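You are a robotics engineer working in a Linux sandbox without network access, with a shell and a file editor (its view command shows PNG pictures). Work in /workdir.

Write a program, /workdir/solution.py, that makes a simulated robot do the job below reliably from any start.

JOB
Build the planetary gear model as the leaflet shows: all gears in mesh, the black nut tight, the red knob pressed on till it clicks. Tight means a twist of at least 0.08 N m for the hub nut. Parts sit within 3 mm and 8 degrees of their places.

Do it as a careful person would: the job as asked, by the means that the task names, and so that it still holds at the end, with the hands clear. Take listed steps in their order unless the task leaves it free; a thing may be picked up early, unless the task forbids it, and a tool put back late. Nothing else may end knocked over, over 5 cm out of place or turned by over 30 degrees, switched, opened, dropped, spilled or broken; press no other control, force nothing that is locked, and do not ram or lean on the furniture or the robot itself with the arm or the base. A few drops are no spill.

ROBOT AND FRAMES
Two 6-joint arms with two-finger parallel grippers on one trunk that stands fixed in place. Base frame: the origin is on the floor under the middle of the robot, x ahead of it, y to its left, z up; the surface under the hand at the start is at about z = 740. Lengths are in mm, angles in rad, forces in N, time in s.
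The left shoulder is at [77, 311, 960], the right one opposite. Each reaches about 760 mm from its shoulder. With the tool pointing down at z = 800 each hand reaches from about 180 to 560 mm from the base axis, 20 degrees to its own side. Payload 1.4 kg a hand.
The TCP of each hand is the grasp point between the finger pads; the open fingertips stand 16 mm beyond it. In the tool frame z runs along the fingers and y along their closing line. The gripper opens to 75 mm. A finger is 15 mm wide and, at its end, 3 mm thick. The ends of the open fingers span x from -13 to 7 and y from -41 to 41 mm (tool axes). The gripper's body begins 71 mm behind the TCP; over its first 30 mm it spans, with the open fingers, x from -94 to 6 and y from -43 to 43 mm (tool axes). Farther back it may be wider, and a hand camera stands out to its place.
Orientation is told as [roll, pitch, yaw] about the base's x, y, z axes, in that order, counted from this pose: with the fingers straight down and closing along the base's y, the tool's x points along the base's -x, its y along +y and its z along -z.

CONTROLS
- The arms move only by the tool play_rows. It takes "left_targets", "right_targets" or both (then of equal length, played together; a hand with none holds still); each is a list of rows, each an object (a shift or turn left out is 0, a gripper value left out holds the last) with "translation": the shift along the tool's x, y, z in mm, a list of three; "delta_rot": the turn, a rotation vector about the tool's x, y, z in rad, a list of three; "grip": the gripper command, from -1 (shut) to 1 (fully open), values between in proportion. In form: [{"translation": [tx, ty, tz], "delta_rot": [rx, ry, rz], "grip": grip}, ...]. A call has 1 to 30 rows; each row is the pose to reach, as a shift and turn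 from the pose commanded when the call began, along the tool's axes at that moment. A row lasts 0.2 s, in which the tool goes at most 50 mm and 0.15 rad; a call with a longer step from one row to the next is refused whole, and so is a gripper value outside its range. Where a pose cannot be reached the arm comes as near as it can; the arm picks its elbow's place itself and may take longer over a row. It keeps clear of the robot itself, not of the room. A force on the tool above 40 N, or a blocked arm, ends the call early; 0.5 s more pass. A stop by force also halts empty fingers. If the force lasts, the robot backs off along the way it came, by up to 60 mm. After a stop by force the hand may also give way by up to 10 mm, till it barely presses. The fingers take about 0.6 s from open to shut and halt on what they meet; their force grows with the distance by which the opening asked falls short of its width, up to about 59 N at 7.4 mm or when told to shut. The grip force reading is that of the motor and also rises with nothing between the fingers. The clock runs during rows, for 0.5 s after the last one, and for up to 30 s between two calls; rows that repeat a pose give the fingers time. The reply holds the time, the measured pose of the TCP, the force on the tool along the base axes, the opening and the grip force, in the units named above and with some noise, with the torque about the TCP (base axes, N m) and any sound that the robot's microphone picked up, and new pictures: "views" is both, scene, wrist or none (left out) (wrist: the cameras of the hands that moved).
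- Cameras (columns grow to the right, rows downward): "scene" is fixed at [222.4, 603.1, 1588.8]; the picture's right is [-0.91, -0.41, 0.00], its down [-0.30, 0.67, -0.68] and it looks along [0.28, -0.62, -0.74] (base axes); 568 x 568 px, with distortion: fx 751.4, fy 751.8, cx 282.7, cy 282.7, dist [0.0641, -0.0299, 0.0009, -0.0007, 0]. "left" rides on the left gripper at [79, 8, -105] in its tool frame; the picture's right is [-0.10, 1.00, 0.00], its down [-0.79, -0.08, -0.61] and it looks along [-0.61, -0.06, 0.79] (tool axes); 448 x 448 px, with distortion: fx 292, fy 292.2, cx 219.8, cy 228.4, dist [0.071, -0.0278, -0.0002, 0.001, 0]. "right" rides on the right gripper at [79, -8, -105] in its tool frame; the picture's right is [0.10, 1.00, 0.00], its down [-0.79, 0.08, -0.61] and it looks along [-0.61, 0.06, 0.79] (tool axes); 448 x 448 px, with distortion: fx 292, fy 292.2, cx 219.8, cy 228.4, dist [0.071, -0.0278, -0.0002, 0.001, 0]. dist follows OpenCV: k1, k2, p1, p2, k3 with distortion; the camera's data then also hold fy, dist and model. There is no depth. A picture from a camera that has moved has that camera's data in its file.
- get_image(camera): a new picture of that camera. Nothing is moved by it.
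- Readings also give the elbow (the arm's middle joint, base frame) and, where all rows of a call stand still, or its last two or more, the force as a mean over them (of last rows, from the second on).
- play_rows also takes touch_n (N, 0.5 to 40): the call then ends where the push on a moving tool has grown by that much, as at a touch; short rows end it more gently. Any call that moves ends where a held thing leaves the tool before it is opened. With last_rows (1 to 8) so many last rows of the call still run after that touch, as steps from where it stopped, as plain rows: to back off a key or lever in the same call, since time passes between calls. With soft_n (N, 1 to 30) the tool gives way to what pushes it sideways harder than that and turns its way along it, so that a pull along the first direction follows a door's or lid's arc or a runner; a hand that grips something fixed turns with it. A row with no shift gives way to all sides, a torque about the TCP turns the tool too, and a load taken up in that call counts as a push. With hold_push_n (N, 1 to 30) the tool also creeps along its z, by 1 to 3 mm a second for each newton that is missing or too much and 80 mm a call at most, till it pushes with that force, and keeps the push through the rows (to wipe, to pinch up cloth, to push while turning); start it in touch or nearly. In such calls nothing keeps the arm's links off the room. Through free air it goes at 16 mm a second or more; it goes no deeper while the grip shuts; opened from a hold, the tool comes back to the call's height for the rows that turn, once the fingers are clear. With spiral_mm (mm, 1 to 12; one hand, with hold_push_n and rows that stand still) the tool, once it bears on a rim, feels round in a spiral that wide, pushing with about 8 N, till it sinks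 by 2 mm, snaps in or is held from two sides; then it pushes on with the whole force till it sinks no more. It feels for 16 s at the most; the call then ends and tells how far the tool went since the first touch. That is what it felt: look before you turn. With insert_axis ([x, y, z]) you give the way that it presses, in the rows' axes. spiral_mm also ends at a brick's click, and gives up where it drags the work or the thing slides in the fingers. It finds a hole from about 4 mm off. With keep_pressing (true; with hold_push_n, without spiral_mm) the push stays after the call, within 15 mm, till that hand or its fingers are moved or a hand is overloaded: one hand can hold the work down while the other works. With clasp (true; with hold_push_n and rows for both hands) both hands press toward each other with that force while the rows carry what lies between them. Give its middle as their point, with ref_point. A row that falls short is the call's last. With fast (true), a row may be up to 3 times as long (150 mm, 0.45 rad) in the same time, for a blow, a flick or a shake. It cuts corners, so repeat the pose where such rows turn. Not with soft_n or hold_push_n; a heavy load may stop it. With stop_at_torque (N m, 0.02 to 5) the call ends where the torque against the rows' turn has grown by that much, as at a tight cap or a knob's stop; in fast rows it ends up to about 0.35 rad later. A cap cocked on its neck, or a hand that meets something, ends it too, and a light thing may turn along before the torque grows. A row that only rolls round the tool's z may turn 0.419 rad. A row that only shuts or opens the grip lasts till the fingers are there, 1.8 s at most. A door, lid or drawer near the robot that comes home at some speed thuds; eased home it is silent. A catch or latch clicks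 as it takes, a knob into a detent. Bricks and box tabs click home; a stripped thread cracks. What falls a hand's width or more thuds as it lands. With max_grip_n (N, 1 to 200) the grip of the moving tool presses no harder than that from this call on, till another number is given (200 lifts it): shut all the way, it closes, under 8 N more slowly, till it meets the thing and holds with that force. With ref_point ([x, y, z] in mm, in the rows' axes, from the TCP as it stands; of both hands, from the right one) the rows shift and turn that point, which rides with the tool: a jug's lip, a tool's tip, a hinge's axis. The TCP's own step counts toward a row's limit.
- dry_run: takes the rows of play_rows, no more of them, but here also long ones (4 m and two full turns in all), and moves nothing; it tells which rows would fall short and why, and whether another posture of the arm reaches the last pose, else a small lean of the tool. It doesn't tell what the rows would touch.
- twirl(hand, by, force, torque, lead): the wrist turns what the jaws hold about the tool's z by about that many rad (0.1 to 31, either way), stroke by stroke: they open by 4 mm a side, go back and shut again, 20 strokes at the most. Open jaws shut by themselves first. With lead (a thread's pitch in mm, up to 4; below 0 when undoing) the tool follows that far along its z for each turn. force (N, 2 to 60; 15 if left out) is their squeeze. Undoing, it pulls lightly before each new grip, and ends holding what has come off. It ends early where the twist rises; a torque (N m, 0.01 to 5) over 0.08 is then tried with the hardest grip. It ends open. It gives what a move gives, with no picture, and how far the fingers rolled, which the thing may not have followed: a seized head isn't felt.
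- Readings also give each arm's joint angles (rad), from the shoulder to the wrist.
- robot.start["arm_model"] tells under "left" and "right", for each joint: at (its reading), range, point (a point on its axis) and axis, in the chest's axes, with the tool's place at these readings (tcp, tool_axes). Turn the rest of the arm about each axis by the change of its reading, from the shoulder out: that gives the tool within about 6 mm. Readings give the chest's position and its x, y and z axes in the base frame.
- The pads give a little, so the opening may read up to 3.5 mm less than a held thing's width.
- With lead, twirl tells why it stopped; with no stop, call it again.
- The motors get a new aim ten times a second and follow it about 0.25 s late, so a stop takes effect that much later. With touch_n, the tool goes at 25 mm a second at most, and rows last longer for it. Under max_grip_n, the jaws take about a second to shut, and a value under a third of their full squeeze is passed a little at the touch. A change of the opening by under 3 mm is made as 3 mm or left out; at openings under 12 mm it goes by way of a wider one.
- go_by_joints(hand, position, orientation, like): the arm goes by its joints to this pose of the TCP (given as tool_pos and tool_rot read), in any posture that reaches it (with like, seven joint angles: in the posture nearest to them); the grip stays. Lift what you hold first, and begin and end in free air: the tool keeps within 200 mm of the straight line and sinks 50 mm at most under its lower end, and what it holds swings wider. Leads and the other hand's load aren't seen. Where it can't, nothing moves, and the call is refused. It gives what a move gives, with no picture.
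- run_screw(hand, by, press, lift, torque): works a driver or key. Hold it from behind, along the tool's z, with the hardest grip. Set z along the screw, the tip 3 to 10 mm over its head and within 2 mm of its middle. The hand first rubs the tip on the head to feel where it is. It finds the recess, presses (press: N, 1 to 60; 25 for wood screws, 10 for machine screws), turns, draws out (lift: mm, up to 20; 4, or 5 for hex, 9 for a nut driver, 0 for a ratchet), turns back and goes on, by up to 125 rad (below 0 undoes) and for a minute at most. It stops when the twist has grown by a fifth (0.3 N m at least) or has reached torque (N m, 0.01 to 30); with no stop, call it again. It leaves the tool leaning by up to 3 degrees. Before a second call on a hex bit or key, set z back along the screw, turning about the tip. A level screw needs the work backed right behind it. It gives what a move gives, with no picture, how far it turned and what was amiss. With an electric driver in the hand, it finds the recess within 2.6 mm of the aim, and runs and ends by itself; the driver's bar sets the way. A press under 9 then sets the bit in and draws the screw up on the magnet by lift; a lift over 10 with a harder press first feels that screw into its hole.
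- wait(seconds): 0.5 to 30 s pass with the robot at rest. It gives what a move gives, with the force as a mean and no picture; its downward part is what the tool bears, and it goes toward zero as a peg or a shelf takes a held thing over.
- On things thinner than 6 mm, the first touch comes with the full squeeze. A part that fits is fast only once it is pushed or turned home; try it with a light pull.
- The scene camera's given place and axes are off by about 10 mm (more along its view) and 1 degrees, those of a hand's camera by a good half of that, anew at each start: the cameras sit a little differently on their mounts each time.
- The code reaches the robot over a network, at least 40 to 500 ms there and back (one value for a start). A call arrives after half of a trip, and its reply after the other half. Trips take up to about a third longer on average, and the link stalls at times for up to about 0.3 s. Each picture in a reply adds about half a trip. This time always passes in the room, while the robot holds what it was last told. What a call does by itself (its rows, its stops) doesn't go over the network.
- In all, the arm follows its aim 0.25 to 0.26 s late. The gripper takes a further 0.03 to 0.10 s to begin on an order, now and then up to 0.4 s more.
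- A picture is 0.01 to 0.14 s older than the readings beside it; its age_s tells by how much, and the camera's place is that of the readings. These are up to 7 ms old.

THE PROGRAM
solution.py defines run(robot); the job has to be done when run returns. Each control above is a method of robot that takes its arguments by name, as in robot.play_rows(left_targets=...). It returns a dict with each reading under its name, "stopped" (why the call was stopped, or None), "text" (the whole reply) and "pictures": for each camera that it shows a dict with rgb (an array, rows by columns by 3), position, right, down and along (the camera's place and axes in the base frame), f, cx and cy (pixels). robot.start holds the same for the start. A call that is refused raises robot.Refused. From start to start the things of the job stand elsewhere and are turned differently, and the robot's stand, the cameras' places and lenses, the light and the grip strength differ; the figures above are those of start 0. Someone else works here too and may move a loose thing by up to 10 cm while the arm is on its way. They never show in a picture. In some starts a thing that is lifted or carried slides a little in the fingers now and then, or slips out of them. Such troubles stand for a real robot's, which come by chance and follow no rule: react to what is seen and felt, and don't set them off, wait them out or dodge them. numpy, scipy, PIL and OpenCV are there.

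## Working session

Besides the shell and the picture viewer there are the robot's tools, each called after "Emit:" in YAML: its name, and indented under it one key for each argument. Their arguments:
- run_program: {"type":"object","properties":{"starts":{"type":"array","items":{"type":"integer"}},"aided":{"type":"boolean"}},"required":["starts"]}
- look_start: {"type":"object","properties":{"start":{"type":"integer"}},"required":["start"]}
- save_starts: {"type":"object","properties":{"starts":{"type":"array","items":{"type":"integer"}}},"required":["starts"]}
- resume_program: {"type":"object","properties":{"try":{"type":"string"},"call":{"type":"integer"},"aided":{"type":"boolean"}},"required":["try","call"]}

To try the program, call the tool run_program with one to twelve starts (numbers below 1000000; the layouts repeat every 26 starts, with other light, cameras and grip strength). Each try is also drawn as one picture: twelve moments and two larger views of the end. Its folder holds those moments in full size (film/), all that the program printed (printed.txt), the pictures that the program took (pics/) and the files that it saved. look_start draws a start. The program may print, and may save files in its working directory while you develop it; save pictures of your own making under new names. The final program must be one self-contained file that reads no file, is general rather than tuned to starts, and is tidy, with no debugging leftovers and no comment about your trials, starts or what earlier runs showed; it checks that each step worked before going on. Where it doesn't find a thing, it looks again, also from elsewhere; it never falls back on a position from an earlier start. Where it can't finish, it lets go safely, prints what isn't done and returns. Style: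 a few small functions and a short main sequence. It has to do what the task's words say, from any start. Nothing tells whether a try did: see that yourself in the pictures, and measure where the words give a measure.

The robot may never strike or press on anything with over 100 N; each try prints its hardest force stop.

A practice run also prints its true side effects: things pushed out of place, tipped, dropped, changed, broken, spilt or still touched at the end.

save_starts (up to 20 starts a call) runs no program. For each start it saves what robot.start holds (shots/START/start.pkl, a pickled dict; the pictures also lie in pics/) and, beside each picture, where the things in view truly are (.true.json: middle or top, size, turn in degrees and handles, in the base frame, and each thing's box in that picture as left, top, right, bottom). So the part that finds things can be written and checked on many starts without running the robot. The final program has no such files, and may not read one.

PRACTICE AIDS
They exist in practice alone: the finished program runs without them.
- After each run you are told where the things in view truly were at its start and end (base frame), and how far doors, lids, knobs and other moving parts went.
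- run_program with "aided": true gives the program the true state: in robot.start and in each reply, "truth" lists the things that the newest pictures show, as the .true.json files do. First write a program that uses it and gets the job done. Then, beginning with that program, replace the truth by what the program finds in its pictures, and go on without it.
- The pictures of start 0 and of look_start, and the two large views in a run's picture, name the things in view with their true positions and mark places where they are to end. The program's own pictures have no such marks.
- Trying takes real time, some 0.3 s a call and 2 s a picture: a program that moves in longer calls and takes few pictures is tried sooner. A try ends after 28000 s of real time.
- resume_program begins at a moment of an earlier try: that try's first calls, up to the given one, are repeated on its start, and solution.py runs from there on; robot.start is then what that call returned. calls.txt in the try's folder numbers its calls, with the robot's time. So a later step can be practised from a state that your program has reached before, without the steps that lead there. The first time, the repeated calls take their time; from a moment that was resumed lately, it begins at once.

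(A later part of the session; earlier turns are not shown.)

```bash
cd /workdir && cat src/i_work.py src/x_dev.py src/z_try.py; cat dev/lib.py dev/show.py dev/tp.py
```

```text
# ---------------------------------------------------------------- handling the parts

# A step of the leaflet: the part, its seat on the base, the height over that at which it meets what it goes on,
# the push (N) that sets it there, and the twist (rad) that helps it in.
Step = namedtuple("Step", "kind seat entry push twist")
STEPS = [*[Step(BEARING, flat(*pin, PLATE + 0.4), 26, 3, 0.05) for pin in PINS],
         *[Step(PLANET, flat(*pin, PLATE + 0.2), 24, 4, 0.1) for pin in PINS],
         Step(SUN, flat(z=PLATE), 49, 4, 0.2), Step(RING, flat(z=PLATE), 15, 4, 0.08),
         Step(KEEPER, flat(z=PLATE + 15.5), 22, 4, 0.05), Step(CRANK, flat(z=PLATE + 27), 22, 4, 0.15),
         Step(NUT, flat(z=PLATE + 37), 12, 3, 0.0), Step(KNOB, flat(z=PLATE + 37), 10, 3, 0.0)]
BASE_WEIGHT = 7.0


def seats_for(bench, step):
    """All frames on the base in which the step's part is in its place."""
    if step.kind is KNOB:
        return np.array([bench.all(CRANK)[0].seat @ flat(52, 0, 10, yaw) for yaw in circle(24)])
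    start = yaw_of(bench.all(SUN)[0].seat) if step.kind is CRANK else 0
    return np.array([step.seat @ flat(yaw=start + yaw) for yaw in circle({KEEPER: 3, CRANK: 6}.get(step.kind, 24))])


def review(bench, view, part):
    """Finds the part and its loose neighbours in the view; tells how far the part has gone."""
    for other in bench.parts:
        if other is not part and other.seat is None and length(other.centre - part.centre) < 70 + other.kind.radius + part.kind.radius:
            if other.kind not in (RACK, BEARING) and (np.abs(view.project(other.centre) - view.centre) < 190).all():
                bench.sight_base(view) if other is bench.base else bench.notice(view, other)
    gone = bench.sight_base(view) if part is bench.base else bench.notice(view, part)
    if gone == np.inf:
        part.lost = True
        raise Mishap(f"the {part.kind.name} isn't where it was")
    return gone


def draw_near(bench, part):
    """Drags a part that no grip reaches toward the robot, with the shut fingers pressed on its top."""
    for height in 70, 30:
        arm, start, end = best_drag(bench, part)
        arm.open(0)
        bench.go(arm, raised(start, height))
        review(bench, arm.look(), part)
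    arm, start, end = best_drag(bench, part)
    arm.open(0)
    bench.go(arm, raised(start, 18))
    arm.sink(start, 15)
    log("   drag from", gap(start, arm.tool))  # dev
    arm.follow([start] * 3 + [nudged(start, gap(start, end) * share) for share in np.linspace(0, 1, 16)], 2.5)
    log("   drag to", gap(end, arm.tool))  # dev
    part.frame = pose((arm.tool - start)[:3, 3] * [1, 1, 0]) @ part.frame
    arm.rise(40)


def take(bench, part, seats):
    """Picks the part up with a grip that suits its next move, and gives that move; or only drags it nearer."""
    views = []
    for height in 65, 28:
        move = next_move(bench, part, seats)
        if not move:
            return draw_near(bench, part)
        arm, grip = move[:2]
        arm.open(grip.width + PLAY)
        bench.go(arm, raised(part.frame @ grip.frame, height))
        views.append(arm.look())
        if review(bench, views[-1], part) > 12 and len(views) > 1:
            raise Mishap(f"the {part.kind.name} has moved")
    doubt = np.add(bench.doubt(part), [0, 0, -2 * bench.at_rack(part), 0, 0, 0])
    part.frame, support = fit([view for view in views if view.arm is arm], part.kind.mesh, part.frame, doubt, bench.around(part))
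    log("  take", part.kind.name, part.centre, "%.2f" % support, truly(part))  # dev
    goal = part.frame @ grip.frame
    arm.land(raised(goal, 20), within=3)
    for _ in range(3):
        arm.sink(goal, 18)
        miss = gap(arm.tool, goal)
        log("   sink", miss[:3], np.degrees(miss[3:]))  # dev
        if length(miss[:2]) < 2.2 and abs(miss[2]) < 4:
            break
    arm.open(0)
    log("   shut", arm.opening, grip.width)  # dev
    if abs(arm.opening + 1 - grip.width) > 3.5:
        raise Mishap(f"the fingers missed the {part.kind.name}")
    arm.load, arm.hold = part, inv(arm.tool) @ part.frame
    arm.hold[1, 3] -= (arm.hold @ grip.frame)[1, 3]
    arm.weight = BASE_WEIGHT * (part is bench.base)
    arm.rise(25, pace=6)
    return move


def check_hold(arm, view):
    """Measures how the load sits in the fingers."""
    kind = arm.load.kind
    about = pose(PAD) @ inv(arm.hold)
    mesh = joined([(kind.mesh, inv(pose(PAD)) @ arm.hold)])
    frame, support = fit([arm.own(view)], mesh, pose(PAD), [2, 0.6, 1.2, 0.012, 0.03, 0.05], widths=WIDE)
    log("  hold", view.number, gap(pose(PAD), frame) * [1, 1, 1, 57, 57, 57], "%.2f" % support)  # dev
    if support < FOUND - 0.06:
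        raise Mishap(f"the {kind.name} has shifted in the fingers")
    arm.hold = frame @ inv(pose(PAD)) @ arm.hold


def let_go(arm):
    part, arm.load, arm.weight = arm.load, None, 0.0
    if part:
        part.frame = arm.tool @ arm.hold
    arm.open(min(arm.opening + 10, 75))
    arm.rise(35, pace=6)


def put_down(bench, arm, goal):
    """Sets the load on the table."""
    part = arm.load
    bench.go(arm, raised(goal @ inv(arm.hold), 35))
    if part is not bench.base:
        check_hold(arm, arm.look())
    arm.sink(goal @ inv(arm.hold), 20, depth=5)
    if arm.weight:
        arm.weight = 0.0
        arm.follow([goal @ inv(arm.hold)] * 5, np.linspace(-BASE_WEIGHT, 1, 6))
    log("   put", gap(arm.tool @ arm.hold, goal))  # dev
    let_go(arm)
    part.frame = goal if tilt_of(goal) > 1 else flat(*part.frame[:2, 3], TABLE, yaw_of(part.frame))


def line_up(bench, arm, seat):
    """The tool's frame that brings the load to its seat, from a fresh picture of both."""
    view = arm.look()
    check_hold(arm, view)
    if bench.sight_base(view) == np.inf:
        bench.base.lost = True
        raise Mishap("the base isn't where it was")
    return bench.base.frame @ seat @ inv(arm.hold)


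def wiggle(arm, goal, step, strength):
    """Pushes the load down while turning it to and fro and circling a little."""
    axis, height = pose((goal @ arm.hold)[:3, 3]), max(gap(goal, arm.tool)[2] - 3, 0)
    frames = [axis @ flat(*2 * strength * np.sin(phase / 4) * np.array([np.cos(phase), np.sin(phase)]), height, step.twist * strength * np.sin(phase / 2))
              @ inv(axis) @ goal for phase in np.linspace(0, 4 * np.pi, 21)]
    arm.follow(frames + [goal] * 3, step.push * strength)


def insert(bench, arm, step, seat):
    """Brings the load down on its seat; the fingers still hold it."""
    bench.go(arm, raised(bench.base.frame @ seat @ inv(arm.hold), step.entry + 30))
    goal = line_up(bench, arm, seat)
    for _ in range(4):
        bench.go(arm, raised(goal, step.entry + 20)) if length(gap(arm.tool, goal)[:2]) > 12 else None
        arm.land(raised(goal, step.entry + 8), within=2.5)
        goal = line_up(bench, arm, seat)
        arm.sink(raised(goal, step.entry), depth=step.entry + 2)
        log("   insert", gap(goal, arm.tool) * [1, 1, 1, 57, 57, 57])  # dev
        for strength in 1, 1.5, 2:
            height = gap(goal, arm.tool)[2]
            if height < 1.5 + strength or height > step.entry - 4 and strength > 1:
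                break
            wiggle(arm, goal, step, strength)
            log("   wiggled", gap(goal, arm.tool) * [1, 1, 1, 57, 57, 57])  # dev
        if gap(goal, arm.tool)[2] < 3.5:
            line_up(bench, arm, seat)  # dev
            log("   seated?", gap(bench.base.frame @ seat, arm.tool @ arm.hold) * [1, 1, 1, 57, 57, 57], truly(Part(step.kind, arm.tool @ arm.hold)))  # dev
            return goal
        arm.glide(raised(goal, step.entry + 12), pace=6)
    raise Mishap(f"the {step.kind.name} doesn't go on")


def check_seated(bench, view, part, seat):
    """Finds the part on its seat, as it is turned; tells how far it stands over it."""
    bench.sight_base(view)
    seat = bench.base.frame @ seat
    frame, support = max((fit_part([view], part.kind, raised(seat, height), [0.4, 0.4, 3, 0.02, 0.02, 0.15], bench.around(part), WIDE[1:])
                          for height in (0, 6)), key=lambda found: found[1])
    part.frame = frame
    log("  seated", view.number, part.kind.name, gap(seat, frame) * [1, 1, 1, 57, 57, 57], "%.2f" % support, truly(part))  # dev
    return gap(seat, frame)[2] if support > FOUND - 0.06 else np.inf


def build_in(bench, step):
    """Takes a part of the step's kind, by way of the table if need be, and builds it in. Tells whether it is in."""
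    if bench.base.lost:
        bench.seek(bench.base)
    loose = [part for part in bench.all(step.kind) if part.seat is None] if builders(bench) else [bench.base]
    part = min(loose, key=lambda part: length(part.centre - bench.base.centre) + 1000 * part.lost)
    if part.lost:
        bench.seek(part)
    move = take(bench, part, [] if part is bench.base else seats_for(bench, step))
    if not move or not move.final:
        if move:
            put_down(bench, move.arm, move.goal)
        if part is bench.base:
            bench.learn_arms()
        return False
    arm, seat = move.arm, inv(bench.base.frame) @ move.goal
    TRUTH['seat'] = seat  # dev
    insert(bench, arm, step, seat)
    let_go(arm)
    if check_seated(bench, arm.look(), part, seat) > 4:
        raise Mishap(f"the {step.kind.name} isn't seated")
    part.seat = seat @ flat(yaw=yaw_of(inv(bench.base.frame @ seat) @ part.frame))
    return True


def recover(bench):
    """After a mishap: sets down what is still held, and lifts the hands clear."""
    for arm in bench.arms:
        if arm.load and arm.opening > 3:
            part = arm.load
            arm.rise(20)
            goals, costs = free_places(bench, part, [part.kind.rests[0] if tilt_of(part.frame) > 1 else np.eye(4)], [arm])
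            put_down(bench, arm, goals[(costs + strain(arm, goals @ inv(arm.hold))).argmin()])
        elif not arm.parked:
            let_go(arm)


import pickle, time, os, traceback  # dev
PICS, TRUTH, T0 = [], {'calls': 0}, time.time()  # dev
np.set_printoptions(precision=1, suppress=True, linewidth=220, legacy='1.25')  # dev
def log(*things): print('%4d c%-4d' % (TRUTH.get('time', 0), TRUTH['calls']), *things, flush=True)  # dev
def remark(reply):  # dev
    TRUTH['time'] = reply['time']  # dev
    lines = [l for l in reply['text'].split('\n') if l and not l.startswith(('time', 'left_', 'right_', 'chest', 'left joints', 'right joints'))]  # dev
    if lines: log('   robot:', lines)  # dev
def keep(view):  # dev
    arm = view.arm; n = len(PICS); PICS.append(n)  # dev
    data = {k: getattr(view, k) for k in 'rgb focal centre dist pose tool joints opening'.split()}  # dev
    data.update(side=arm.side, offsets=arm.offsets.copy(), mount=arm.mount, time=TRUTH.get('time'), truth=TRUTH.get('truth'), load=arm.load and (arm.load.kind.name, arm.hold))  # dev
    data['parts'] = [(p.kind.name, p.frame) for p in TRUTH['bench'].parts] if 'bench' in TRUTH else []  # dev
    data['seats'] = [p.seat for p in TRUTH['bench'].parts]  # dev
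    pickle.dump(data, open('v%03d.pkl' % n, 'wb')); view.number = n  # dev
class Spy:  # dev
    def __init__(self, robot): self.robot = robot; self.start = robot.start; self.Refused = robot.Refused; TRUTH['truth'] = robot.start.get('truth')  # dev
    def __getattr__(self, name):  # dev
        thing = getattr(self.robot, name)  # dev
        def call(**kw):  # dev
            TRUTH['calls'] += 1; reply = thing(**kw)  # dev
            if name == 'get_image': TRUTH['truth'] = reply.get('truth')  # dev
            return reply  # dev
        return call  # dev
def truly(part):  # dev
    near = [t for t in TRUTH.get('truth') or [] if t['name'].replace('gear base', 'base').replace('ball bearing', 'ball').replace('crank knob', 'knob').count(part.kind.name.replace('bearing', 'ball'))]  # dev
    if not near: return ''  # dev
    t = min(near, key=lambda t: length(part.centre - t['centre']))  # dev
    return 'TRUE-me %s foot %s tilt %s yaw %s' % (t['centre'] - part.centre, t['foot_top_z'], t['tilt'], t['yaw'])  # dev
def checkpoint(bench, tag=''):  # dev
    P = bench.parts; ix = lambda p: p and P.index(p)  # dev
    pickle.dump(dict(parts=[(p.kind.name, p.frame, p.seat, p.lost) for p in P], table=bench.table, calls=TRUTH['calls'], arms=[dict({k: v for k, v in vars(a).items() if k not in ('robot', 'reply')}, load=ix(a.load)) for a in bench.arms]), open('c%04d.pkl' % TRUTH['calls'], 'wb'))  # dev
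    log('checkpoint', tag)  # dev
def restore(robot, path):  # dev
    d = pickle.load(open(path, 'rb')); b = Bench.__new__(Bench); TRUTH.update(bench=b, calls=d['calls'])  # dev
    K = {k.name: k for k in globals().values() if isinstance(k, Kind)}  # dev
    b.robot, b.table, b.sightings, b.parts, b.arms = robot, d['table'], [], [], []  # dev
    for k, f, s, l in d['parts']: p = Part(K[k], f); p.seat, p.lost = s, l; b.parts.append(p)  # dev
    for v in d['arms']: a = Arm.__new__(Arm); vars(a).update(v, robot=robot, load=v['load'] is not None and b.parts[v['load']] or None); b.arms.append(a)  # dev
    b.base = b.all(BASE)[0]; return b  # dev
def run(robot):
    bench = Bench(Spy(robot))
    bench.survey()
    for step in STEPS[:10]:
        checkpoint(bench, step.kind.name)
        for attempt in range(5):
            try:
                if build_in(bench, step):
                    break
            except Mishap as trouble:
                log("MISHAP", trouble)
                recover(bench)
        else:
            log("GAVE UP", step.kind.name); break
    checkpoint(bench, 'end')
import os,sys,glob,pickle,time
os.environ['OMP_NUM_THREADS']='1'; os.environ['OPENBLAS_NUM_THREADS']='1'
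exec(compile(''.join(open(f).read() for f in sorted(glob.glob('/workdir/src/[a-x]_*.py'))),'src','exec'))
from show import *
cv2.setNumThreads(1)
np.set_printoptions(precision=2,suppress=True,linewidth=200)
def load(run): return pickle.load(open(f'/workdir/runs/{run}/pics.pkl','rb'))
def overlay(view,items,others=(),size=400,r=None,bright=1.0):
    at=np.concatenate([Edges(view,m,f,others,spacing=1.2).at for m,f in items])
    if not len(at): at=np.array([[0,0],[447,447.]])
    c=(at.max(0)+at.min(0))/2; r=r or (at.max(0)-at.min(0)).max()/2+6; k=size/2/r
    im=cv2.warpAffine((255*(view.rgb/255.)**bright).astype(np.uint8),np.array([[k,0,k*(r-c[0])],[0,k,k*(r-c[1])]]),(size,size),flags=cv2.INTER_CUBIC)
    for u,v in (at-c+r)*k: cv2.circle(im,(int(u*16),int(v*16)),11,(0,255,255),-1,cv2.LINE_AA,4)
    return im
PAL=np.uint8([(200,160,95),(128,128,128),(255,255,255),(0,0,0),(255,110,0),(255,255,0),(0,60,255),(0,200,0),(255,0,0),(0,255,255)])
from kin import rmat
def toolread(o,side): return pose(o[side+'_tool_pos'],rmat(o[side+'_tool_rot']))
def refine(fn,P,free,groups,its=(2,1.5,1,1,0.7,0.7),ps=1.0,smooth=None):
    """groups: dict(views,frame,sig); fn(P,view)->Mesh"""
    P=dict(P); P0=dict(P); n=len(free); N=n+6*len(groups); F0=[g['frame'] for g in groups]
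    for width in its:
        data=[]; cache={}
        for i,g in enumerate(groups):
            for v in g['views']:
                key=round(getattr(v,'opening',0),1)
                if key not in cache: cache[key]=fn(P,v),[fn(dict(P,**{k:P[k]+1e-3}),v) for k in free]
                mesh,dm=cache[key]; f=g['frame']
                e=Edges(v,mesh,f,spacing=1.5)
                if not len(e.at): continue
                off,st=e.seen(np.ceil(3*width)); Jm=np.zeros((len(off),N)); Jm[:,n+6*i:n+6*i+6]=e.slopes(f)
                for j,m in enumerate(dm):
                    x=m.ends[e.index]; Jm[:,j]=((v.project(carry(f,x[:,0]*(1-e.share)+x[:,1]*e.share))-e.at)*e.across).sum(1)/1e-3
                data.append((Jm,off,st))
        Jm,off,st=[np.concatenate(x) for x in zip(*data)]
        prior=np.diag(1/np.r_[np.full(n,ps),np.concatenate([g['sig'] for g in groups])]**2); step=np.zeros(N)
        back=np.r_[[P0[k]-P[k] for k in free],np.concatenate([gap(g['frame'],g.get('prior',f)) for g,f in zip(groups,F0)])]
        for _ in range(8):
            pull=st*np.exp(-0.5*((off-(Jm@step)[:,None])/width)**2); w=pull.sum(1)/(pull.sum(1)+.3); t=(pull*off).sum(1)/(pull.sum(1)+1e-9)
            step=np.linalg.solve(Jm.T*w@Jm/width**2+prior,Jm.T*w@t/width**2+prior@back)
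        for j,k in enumerate(free): P[k]+=step[j]
        for i,g in enumerate(groups): g['frame']=nudged(g['frame'],step[n+6*i:n+6*i+6])
    print(' '.join('%s=%.2f'%(k,P[k]) for k in free),'w %.2f rms %.2f'%(w.mean(),np.sqrt((w*(t-Jm@step)**2).sum()/w.sum())))
    return P
def rays_of(v,px):
    K=np.array([[v.focal[0],0,v.centre[0]],[0,v.focal[1],v.centre[1]],[0,0,1]])
    return np.c_[cv2.undistortPoints(np.array(px,float).reshape(-1,1,2),K,np.array(v.dist,float)).reshape(-1,2),np.ones(len(px))]
class FakeArm: pass
def vload(run,n):
    d=pickle.load(open(f'/workdir/runs/{run}/v%03d.pkl'%n,'rb'))
    v=View(dict(rgb=d['rgb'],f=d['focal'][0],fy=d['focal'][1],cx=d['centre'][0],cy=d['centre'][1],dist=d['dist'],position=d['pose'][:3,3],right=d['pose'][:3,0],down=d['pose'][:3,1],along=d['pose'][:3,2]))
    v.d=d; v.tool=d['tool']; v.opening=d['opening']; v.number=n; v.joints=d['joints']
    v.blockers=[(fingers(v.opening),v.tool),(BODY,v.tool)]
    K={k.name:k for k in globals().values() if isinstance(k,Kind)}
    v.parts=[Part(K[k],f) for k,f in d['parts'] if k in K]; v.load=d['load'] and Part(K[d['load'][0]],v.tool@d['load'][1])
    return v
import pickle,sys,numpy as np,cv2
from PIL import Image
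def grid(ims,cols,name='/workdir/view/a.png'):
    h=max(i.shape[0] for i in ims); w=max(i.shape[1] for i in ims)
    ims=[np.pad(i,((0,h-i.shape[0]),(0,w-i.shape[1]),(0,0))) for i in ims]
    while len(ims)%cols: ims.append(np.zeros_like(ims[0]))
    Image.fromarray(np.vstack([np.hstack(ims[i:i+cols]) for i in range(0,len(ims),cols)])).save(name)
def label(im,t):
    im=np.ascontiguousarray(im).copy(); cv2.putText(im,str(t),(4,16),cv2.FONT_HERSHEY_SIMPLEX,0.5,(255,255,0),1,cv2.LINE_AA); return im
def zoom(im,c,r,k):
    M=np.array([[k,0,k*(r-c[0])],[0,k,k*(r-c[1])]],float)
    return cv2.warpAffine(im,M,(int(2*r*k),int(2*r*k)),flags=cv2.INTER_CUBIC)
import sys,json; sys.path.insert(0,'dev')
from lib import *
import lib
quiet=len(sys.argv)<2
if quiet: lib.log=lambda *a:None
NAMES={'gear base':BASE,'ball bearing':BEARING,'planet gear':PLANET,'sun gear':SUN,'ring gear':RING,'three-armed keeper':KEEPER,'crank arm':CRANK,'hub nut':NUT,'crank knob':KNOB}
class R: pass
def layout(n,rng=None):
    T={}
    for f in glob.glob(f'/workdir/shots/{n}/pics/*.true.json'):
        d=json.load(open(f)); d=d if isinstance(d,list) else d.get('things',d)
        for t in d: T[(t['name'],tuple(t['centre']))]=t
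    r=R(); r.start=pickle.load(open(f'/workdir/shots/{n}/start.pkl','rb'))
    b=Bench(r); b.table=np.zeros(Relief.SHAPE,np.uint8); b.table[90:,150:1220]=1
    for t in T.values():
        k=NAMES.get(t['name'])
        if k is None: continue
        c=np.array(t['centre']); yaw=np.radians(t['yaw']) if rng is None else rng.uniform(0,6.3)
        f=flat(yaw=yaw)@k.rests[0]; f=flat(*(c-carry(f,k.middle))[:2],t['foot_top_z'][0] if k is BEARING else TABLE)@f
        if k is BEARING and t['tilt']>5: f[2,3]=748.5
        b.parts.append(Part(k,f))
    b.base=b.all(BASE)[0]
    return b
for n in ([int(a) for a in sys.argv[1:]] or range(26)):
  for rng in None,np.random.default_rng(n):
    b=layout(n,rng); out=[]; t=time.time()
    try:
        if not builders(b):
            m=next_move(b,b.base,[]); b.set_base(m.goal); out.append('base->%s'%m.goal[:2,3].round())
        out.append('/'.join(a.side[0] for a in builders(b)))
        for st in STEPS:
            loose=[p for p in b.all(st.kind) if p.seat is None]
            if not loose: out.append('(%s missing)'%st.kind.name); 
            if not loose and st.kind in(SUN,CRANK): break
            if not loose: continue
            p=min(loose,key=lambda p:length(p.centre-b.base.centre)); w=st.kind.name[:2]+':'
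            for k in range(5):
                m=next_move(b,p,seats_for(b,st))
                if not m:
                    a,f,g=best_drag(b,p); p.frame=g@inv(f)@p.frame; w+='drag%d'%(10*tilt_of(f@DOWN)+.5); continue
                w+=m.arm.side[0].upper()+'%d'%(10*tilt_of(p.frame@m.grip.frame@DOWN)+.5)
                p.frame=m.goal if tilt_of(m.goal)>1 or m.final else flat(*m.goal[:2,3],TABLE,yaw_of(m.goal))
                if m.final: p.seat=inv(b.base.frame)@m.goal; break
            else: w+='LOOP'
            out.append(w)
    except Mishap as e: out.append('FAIL %s at %s'%(e,p.centre))
    print(n,' '.join(out),'%.0fs'%(time.time()-t),flush=True)
```

```bash
cd /workdir && ls; ls runs | tail -12; ls view | head -50; grep -v "land\|sight \|spot " runs/014_start3/printed.txt | cut -c1-230 | head -120
```

```text
__pycache__
dev
pics
runs
shots
solution.py
src
start0
view
011_start0
011_start1
011_start12
011_start22
012_start0
012_start12
012_start22
013_start2
013_start3
014_start3
014_start4
015_start4
a.png
b.png
base.png
bearing.png
crank.png
keeper.png
knob.png
nut.png
planet.png
ring.png
scenes0.png
scenes1.png
scenes2.png
sun.png
 104 c62   fingers [-1.  -0.  -0.6] 0.5455351261113706
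 104 c62   fingers [-0.9  0.5 -1.3] 0.5762106063449856
 104 c62   calibrated 0.56 [(array([ -8.5,  -0. ,   5.4,  14.1, -26.7,  75.9]), array([-1.7, -2.5, -3.1, -0. , -6. ,  1.5])), (array([-18.1,  -1.5,   0.5, -25.3,  -6.8,  73.7]), array([-11.6,   1.5,  10.5,  -6.5,   1.9,   0.9]))] 
 121 c67   rack [462.8 248.8 738.2] [ 0.5  0.6 88.9] 0.51
 121 c67     bearing [462.2 196.7 750. ] 1.0 0.56 TRUE-me [-2.3 11.3  1.5] foot [752.0, 759.0] tilt 0 yaw -90.0
 121 c67     bearing [469.6 288.7 747.3] 23.0 0.55 TRUE-me [-3.8 11.6  1.5] foot [744.0, 760.0] tilt 23 yaw -85.0
 121 c67     bearing [462.7 248.7 751. ] 1.0 0.55 TRUE-me [-2.8 11.3  0.5] foot [752.0, 759.0] tilt 0 yaw -90.0
 121 c67   checkpoint bearing
 121 c67   plan bearing left final cost 1.31 tilt 0.02 rolls [-0.0, 0.0]
 125 c70     notice keeper ['0.39'] ['0.60']
 125 c70     noticed 28 keeper [566.4 226.8 743.9] [-3.  -1.  -0.6] TRUE-me [-15.4  14.2   0.1] foot [740.0, 749.0] tilt 0 yaw 87.0
 125 c70   rack [462.5 248.9 739.6] [ 1.   1.1 88.6] 0.55
 125 c70     bearing [469.7 289.2 748.4] 24.0 0.64 TRUE-me [-4.  11.2  0.4] foot [744.0, 760.0] tilt 23 yaw -85.0
 125 c70     bearing [462.6 248.9 751.8] 1.0 0.63 TRUE-me [-2.7 11.1 -0.3] foot [752.0, 759.0] tilt 0 yaw -90.0
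 125 c70     bearing [461.6 196.9 751.6] 1.0 0.53 TRUE-me [-1.6 11.2 -0.1] foot [752.0, 759.0] tilt 0 yaw -90.0
 125 c70     noticed 28 bearing [461.6 196.8 755.1] [-0.7  0.2  1.6] TRUE-me [-1.6 11.2 -0.1] foot [752.0, 759.0] tilt 0 yaw -90.0
 125 c70   plan bearing left final cost 1.26 tilt 0.02 rolls [-0.0, 0.0]
 128 c73     notice keeper [] []
 128 c73   rack [464.2 249.1 737.7] [ 0.2  2.  87.8] 0.49
 128 c73     bearing [463.8 248.9 750.7] 1.0 0.65 TRUE-me [-3.8 11.   0.8] foot [752.0, 759.0] tilt 0 yaw -90.0
 128 c73     bearing [471.  289.5 747.2] 22.0 0.61 TRUE-me [-5.2 10.8  1.6] foot [744.0, 760.0] tilt 23 yaw -85.0
 128 c73     bearing [462.4 196.6 751.1] 2.0 0.51 TRUE-me [-2.4 11.3  0.4] foot [752.0, 759.0] tilt 0 yaw -90.0
 128 c73     noticed 29 bearing [462.4 196.7 754.6] [ 0.8 -0.2 -0.6] TRUE-me [-2.4 11.3  0.4] foot [752.0, 759.0] tilt 0 yaw -90.0
 128 c73     take bearing [461.9 196.9 755.4] 0.51 TRUE-me [-1.9 11.1 -0.4] foot [752.0, 759.0] tilt 0 yaw -90.0
 134 c75      sink [0.8 0.3 0.4] [-0.3 -0.1  0.1]
 135 c76      shut 20.7 21
 143 c81     hold 30 [ 0.9 -0.2 -0.5 -0.1  0.6 -0. ] 0.54
 143 c81     base 30 [ 0.3 -0.4 -0.4 -0.1  0.  -0.2] 0.63
 146 c83     hold 31 [ 0.1  0.  -0.2 -0.   0.3 -0.1] 0.50
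 146 c83     base 31 [-0.5 -0.3 -0.   0.   0.1  0. ] 0.60
 151 c84      insert [-0.5  0.9 21.   0.1  0.1 -0. ]
 157 c85      wiggled [-0.6  0.9 20.3  0.1  0.  -0.1]
 162 c86      wiggled [-0.6  1.1 18.1  0.2  0.3 -0.1]
 168 c87      wiggled [-0.8  1.3 13.8  0.1  0.1 -0.3]
 179 c92     hold 32 [ 0.1  0.  -0.3 -0.  -0.2  0. ] 0.45
 179 c92     base 32 [-1.5  0.3  6.  -5.1  2.  -0.7] 0.59
 184 c93      insert [-1.  -3.4  6.9 -0.7  0.3  0.2]
 190 c94      wiggled [-1.  -2.9  6.3 -0.7  0.3 -0.3]
 195 c95      wiggled [-0.9 -2.9  5.6 -0.8  0.5 -0.4]
 201 c96      wiggled [-0.8 -2.9  4.5 -0.7  0.5 -0.3]
 212 c101    hold 33 [ 0.1 -0.  -0.1  0.   0.8 -0. ] 0.45
 212 c101    base 33 [-1.4 -2.4  7.  -5.4  2.1 -0.6] 0.60
 217 c102     insert [-3.8 -4.3  4.3 -0.9  1.1 -0. ]
 223 c103     wiggled [-4.  -3.9 -3.9 -0.5  0.6 -0.4]
 223 c104    hold 34 [-0.5 -0.   0.8 -0.1  4.5  0.1] 0.49
 223 c104    base 34 [ -1.2  -4.  -10.1   1.1  -0.6  -0.3] 0.23
 223 c104    base 34 [ -1.   -1.9 -12.6  10.4  -4.5  -1.6] 0.58
 223 c104     seated? [-1.   0.5 15.2 -7.2  7.8  0.7] TRUE-me [ 1.8  7.  -2. ] foot [767.0, 777.0] tilt 8 yaw -126.0
 227 c107    base 35 [-0.5 -0.3 -0.8  0.   0.2  0. ] 0.58
 227 c107    seated 35 bearing [-0.1  0.1 14.  -1.6  0.9  0.2] 0.57 TRUE-me [ 1.7  8.  -0.1] foot [767.0, 777.0] tilt 8 yaw -125.0
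 227 c107  MISHAP the bearing isn't seated
 230 c109  plan bearing left final cost 1.31 tilt 0.03 rolls [-0.0, -0.0]
 232 c112    base 36 [ 0.2  1.1  0.6  0.  -0.1 -0.2] 0.63
 232 c112    notice bearing ['0.31', '0.30', '0.29'] ['0.20', '0.00']
 232 c112  MISHAP the bearing isn't where it was
 236 c114  plan bearing left [390. 420. 740.] cost 0.91 tilt 0.01 rolls [-0.1, -0.1]
 240 c117    notice keeper ['0.45'] ['0.60']
 240 c117    noticed 37 keeper [566.8 224.8 743.6] [ 0.4 -2.  -0.3] TRUE-me [-15.8  16.2   0.4] foot [740.0, 749.0] tilt 0 yaw 87.0
 240 c117  rack [463.  247.5 738.6] [ 0.7  1.  88.4] 0.57
 240 c117    bearing [470.4 287.2 747.4] 22.0 0.59 TRUE-me [-4.7 13.1  1.4] foot [744.0, 760.0] tilt 23 yaw -85.0
 240 c117    bearing [463.4 247.1 750.7] 1.0 0.53 TRUE-me [-3.4 12.9  0.8] foot [752.0, 759.0] tilt 0 yaw -90.0
 240 c117    noticed 37 bearing [463.4 247.1 754.2] [ 0.6 -1.6 -0.3] TRUE-me [-3.4 12.9  0.8] foot [752.0, 759.0] tilt 0 yaw -90.0
 240 c117  plan bearing left [390. 420. 740.] cost 0.87 tilt 0.02 rolls [-0.1, -0.1]
 243 c120    notice keeper [] []
 243 c120  rack [462.9 248.7 738.4] [ 0.3  0.5 88.7] 0.55
 243 c120    bearing [470.  288.4 747.7] 22.0 0.60 TRUE-me [-4.3 11.9  1.1] foot [744.0, 760.0] tilt 23 yaw -85.0
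 243 c120    bearing [463.1 248.3 750.8] 0.0 0.49 TRUE-me [-3.1 11.7  0.7] foot [752.0, 759.0] tilt 0 yaw -90.0
 243 c120    bearing [489.7 200.7 738.3] 0.0 0.45 TRUE-me [-29.8  59.3  13.2] foot [752.0, 759.0] tilt 0 yaw -90.0
 243 c120    noticed 38 bearing [463.1 248.3 754.3] [-0.3  1.2  0. ] TRUE-me [-3.1 11.7  0.7] foot [752.0, 759.0] tilt 0 yaw -90.0
 243 c120    take bearing [463.  248.3 754.6] 0.46 TRUE-me [-3.  11.7  0.4] foot [752.0, 759.0] tilt 0 yaw -90.0
 256 c124     sink [-1.8  1.3 -4.3] [0.3 0.4 0.1]
 259 c125     sink [-1.9  1.4 -4.5] [0.3 0.4 0.1]
 262 c126     sink [-1.8  1.2 -3.9] [0.5 0.5 0.1]
 263 c127     shut 20.7 21
 271 c132    hold 39 [ 0.7 -0.3 -0.9 -0.1  0.4 -0.4] 0.48
 274 c133     put [-1.2  0.8 -0.7  0.   0.   0. ]
 277 c135  plan bearing left [370. 160. 740.] cost 1.90 tilt 0.40 rolls [-0.6, 0.1]
 285 c140    notice keeper [] []
 285 c140  rack [462.1 249.7 735.2] [-0.   0.2 88.8] 0.61
 285 c140    bearing [457.  248.3 747.2] 0.0 0.60 TRUE-me [ 9.  50.7  1.3] foot [744.0, 760.0] tilt 23 yaw -85.0
 285 c140    bearing [468.5 288.7 744.1] 22.0 0.60 TRUE-me [-2.9 11.5  4.6] foot [744.0, 760.0] tilt 23 yaw -85.0
 285 c140    noticed 40 bearing [468.9 287.5 747.4] [-0.9  0.1 -3.1] TRUE-me [-2.9 11.5  4.6] foot [744.0, 760.0] tilt 23 yaw -85.0
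 285 c140  plan bearing left [370. 160. 740.] cost 1.23 tilt 0.13 rolls [-1.0, -0.1]
 289 c143    notice keeper [] []
 289 c143  rack [462.8 248.6 737.5] [-0.4  0.8 88.5] 0.56
 289 c143    bearing [469.5 288.3 746.4] 24.0 0.63 TRUE-me [-3.9 12.1  2.4] foot [744.0, 760.0] tilt 23 yaw -85.0
 289 c143    noticed 41 bearing [469.9 286.9 749.6] [ 1.  -0.6  2.3] TRUE-me [-3.9 12.1  2.4] foot [744.0, 760.0] tilt 23 yaw -85.0
 289 c143    take bearing [469.6 287.5 751. ] 0.53 TRUE-me [-3.6 11.5  1. ] foot [744.0, 760.0] tilt 23 yaw -85.0
 295 c145     sink [-1.   0.7 -2.1] [ 0.3  0.3 -0. ]
 296 c146     shut 20.7 21
 305 c151    hold 42 [ 0.7 -0.3 -1.1  0.1 -2.2 -0.1] 0.64
 308 c152     put [ 1.4 -0.  -0.5  0.  -0.   0. ]
 311 c154  plan bearing left [390. 200. 740.] cost 0.38 tilt 0.00 rolls [0.1, 0.0]
 315 c157    notice bearing ['0.70', '0.15'] ['0.53', '0.25']
 315 c157    noticed 43 bearing [368.6 160.5 742.7] [ 0.   0.5 -0.8] TRUE-me [-0.6  9.5  0.3] foot [740.0, 747.0] tilt 0 yaw -49.0
 315 c157  plan bearing left [390. 200. 740.] cost 0.35 tilt 0.00 rolls [0.1, 0.0]
 318 c160    notice bearing ['0.68', '0.18'] ['0.47', '0.00']
 318 c160    noticed 44 bearing [368.7 159.7 744.4] [ 0.  -0.8  1.7] TRUE-me [-0.7 10.3 -1.4] foot [740.0, 747.0] tilt 0 yaw -49.0
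 318 c160    take bearing [367.3 160.6 746.6] 0.45 TRUE-me [ 0.7  9.4 -3.6] foot [740.0, 747.0] tilt 0 yaw -49.0
 324 c162     sink [ 0.1 -0.1  0.1] [0.1 0.  0.1]
 325 c163     shut 20.4 21
 328 c166    hold 45 [-0.4 -0.1  1.3 -0.1  1.5 -0. ] 0.52
 332 c167     put [ 0.3  0.3 -1.7  0.   0.   0. ]
 335 c169  GAVE UP bearing
 335 c169  checkpoint end
```

View /workdir/start0/pics/000_scene.png

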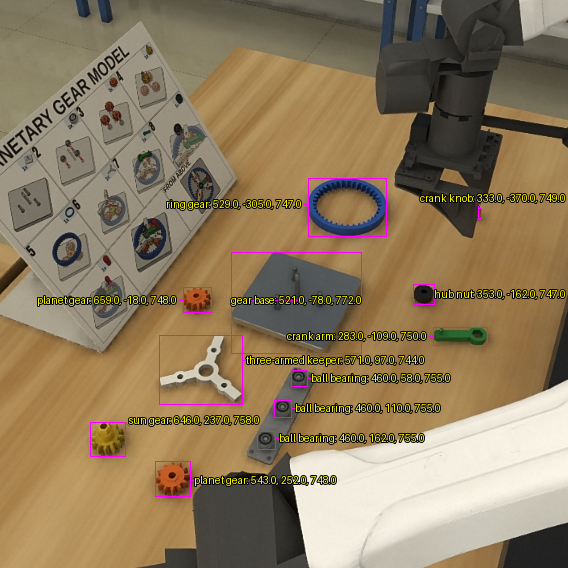

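```bash
cd /workdir && ls runs/014_start4 | grep -v "^v0\|^c0"; ls runs/014_start4/film | head; cat runs/014_start4/calls.txt | head -5; grep -v "land\|sight \|spot " runs/014_start4/printed.txt | cut -c1-200 | sed -n 1,70p
```

```text
calls.txt
film
film.png
pics
printed.txt
solution.py
00_0s.png
01_19s.png
02_36s.png
03_55s.png
04_78s.png
05_96s.png
06_111s.png
07_137s.png
08_168s.png
09_202s.png
1 1.0 s play_rows
2 2.2 s go_by_joints
3 5.4 s play_rows
4 6.5 s go_by_joints
5 9.7 s play_rows
 119 c62   fingers [-1.   0.2 -0.1] 0.6247839036280441
 119 c62   fingers [-1.3 -0.1  0. ] 0.5223867280461044
 119 c62   calibrated 1.00 [(array([-12.8,  -1.1,   0.4, -21.7,  23. ,  48.7]), array([ 3.6, -1.9,  1.7, -3.6, -4.7,  0.7])), (array([ 14.3,  -0.9,  -5.2, -10.1, -36.6,  27.5]), array([ 4.5,  5.2, -5.
 137 c67   rack [460.8 208.  740.2] [ 1.1  0.9 89.9] 0.49
 137 c67     bearing [461.8 260.9 751.1] 1.0 0.52 TRUE-me [-1.9  1.1  0.4] foot [752.0, 759.0] tilt 0 yaw -90.0
 137 c67     bearing [461.6 155.4 751. ] 1.0 0.51 TRUE-me [-1.7  2.6  0.5] foot [752.0, 759.0] tilt 0 yaw -90.0
 137 c67     bearing [461.2 208.1 752.2] 1.0 0.37 TRUE-me [-1.2  1.9 -0.7] foot [752.0, 759.0] tilt 0 yaw -90.0
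 137 c67   checkpoint bearing
 137 c67   plan base right [250.  20. 740.] cost 4.61 tilt 0.45 rolls [-0.1, 0.0]
 147 c71     base 28 [ 0.4 -1.1 -0.2 -0.1  0.1 -0. ] 0.65
 147 c71   plan base right [250.  20. 740.] cost 4.32 tilt 0.45 rolls [-0.1, 0.0]
 153 c75     base 29 [-0.6  0.6 -0.5  0.1  0.   0.1] 0.62
 153 c75     take base [566.4 -10.7 772.9] 0.58 TRUE-me [-4.4  2.7 -0.9] foot [740.0, 804.0] tilt 0 yaw 146.0
 161 c77      sink [-0.3 -0.4 -1.9] [-0.1  0.2  0.3]
 162 c78      shut 7.3 7.6
 179 c84      put [ 0.4  3.2 -3.2  0.  -0.  -0. ]
 189 c88      robot: ["right hand out of reach, approached as far as the arm can: row 17 (row 17: the arm would meet the robot's body; short by 5.0 mm and 0.087 rad)"]
 189 c88   MISHAP out of reach
 194 c91   plan bearing left final cost 1.53 tilt 0.02 rolls [0.1, -0.0]
 205 c95   rack [462.2 208.6 741.4] [ 0.6  1.6 89.7] 0.51
 205 c95     bearing [462.8 260.8 753. ] 1.0 0.56 TRUE-me [-2.9  1.2 -1.5] foot [752.0, 759.0] tilt 0 yaw -90.0
 205 c95     bearing [462.6 208.5 753.3] 1.0 0.52 TRUE-me [-2.7  1.5 -1.8] foot [752.0, 759.0] tilt 0 yaw -90.0
 205 c95     bearing [462.5 156.4 754. ] 1.0 0.40 TRUE-me [-2.6  1.6 -2.5] foot [752.0, 759.0] tilt 0 yaw -90.0
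 205 c95     noticed 30 bearing [462.6 156.4 757.5] [0.9 1.  3. ] TRUE-me [-2.6  1.6 -2.5] foot [752.0, 759.0] tilt 0 yaw -90.0
 205 c95   plan bearing left final cost 1.26 tilt 0.03 rolls [0.1, -0.0]
 209 c98   rack [461.5 208.  741.8] [ 0.5  1.6 89.6] 0.49
 209 c98     bearing [462.2 259.3 753.5] 1.0 0.61 TRUE-me [-2.2  2.7 -2. ] foot [752.0, 759.0] tilt 0 yaw -90.0
 209 c98     bearing [462.  207.3 753.7] 1.0 0.60 TRUE-me [-2.1  2.7 -2.2] foot [752.0, 759.0] tilt 0 yaw -90.0
 209 c98     bearing [461.5 155.3 754.4] 1.0 0.36 TRUE-me [-1.6  2.7 -2.9] foot [752.0, 759.0] tilt 0 yaw -90.0
 209 c98     noticed 31 bearing [461.6 155.3 757.9] [-1.1 -1.1  0.5] TRUE-me [-1.6  2.7 -2.9] foot [752.0, 759.0] tilt 0 yaw -90.0
 209 c98     take bearing [461.7 155.6 758. ] 0.38 TRUE-me [-1.7  2.4 -3. ] foot [752.0, 759.0] tilt 0 yaw -90.0
 216 c100     sink [0.4 0.9 0.8] [-0.2 -0.   0.3]
 218 c101     shut 20.8 21
 227 c106    hold 32 [ 0.1 -0.3 -0.2  0.   0.2  0.3] 0.42
 227 c106    base 32 [-1.  -4.7  2.5 -0.2  0.3  0. ] 0.58
 231 c108    hold 33 [-0.2  0.1  0.1  0.   0.2  0.1] 0.44
 231 c108    base 33 [-0.2 -0.8  0.3 -0.1 -0.  -0.1] 0.56
 237 c109     insert [-0.3 -0.1 18.9  0.1  0.2  0.2]
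 243 c110     wiggled [-0.3  0.  14.5  0.1 -0.4 -0.2]
 249 c111     wiggled [-0.4  0.3 10.7 -0.3  0.1 -0.3]
 255 c112     wiggled [-0.1  0.4  8.1  0.3 -0.2 -0.3]
 267 c117    hold 34 [ 0.5 -0.  -0.5 -0.  -2.1  0.1] 0.36
 267 c117    base 34 [-2.1 -0.8 11.  -6.3  0.4 -1.6] 0.39
 273 c118     insert [ -0.3 -10.7   1.1  -2.5   0.2   0.1]
 273 c119    hold 35 [-0.1 -0.  -0.1  0.  -0.1  0.2] 0.32
 273 c119    base 35 [ 1.4 -8.5 -7.4  1.9  1.  -1.4] 0.34
 273 c119    base 35 [ -1.3 -21.6 -10.6   7.   -2.1  -2.1] 0.23
 273 c119  MISHAP the base isn't where it was
 284 c124    hold 36 [ 0.7  0.2  0.   0.1 -1.6  0.1] 0.27
Traceback (most recent call last):
  File "solution.py", line 1325, in run
    if build_in(bench, step):
       ~~~~~~~~^^^^^^^^^^^^^
  File "solution.py", line 1258, in build_in
    insert(bench, arm, step, seat)
    ~~~~~~^^^^^^^^^^^^^^^^^^^^^^^^
  File "solution.py", line 1223, in insert
    line_up(bench, arm, seat)  # dev
    ~~~~~~~^^^^^^^^^^^^^^^^^^
  File "solution.py", line 1194, in line_up
    raise Mishap("the base isn't where it was")
<run_path>.Mishap: the base isn't where it was

During handling of the above exception, another exception occurred:

Traceback (most recent call last):
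```

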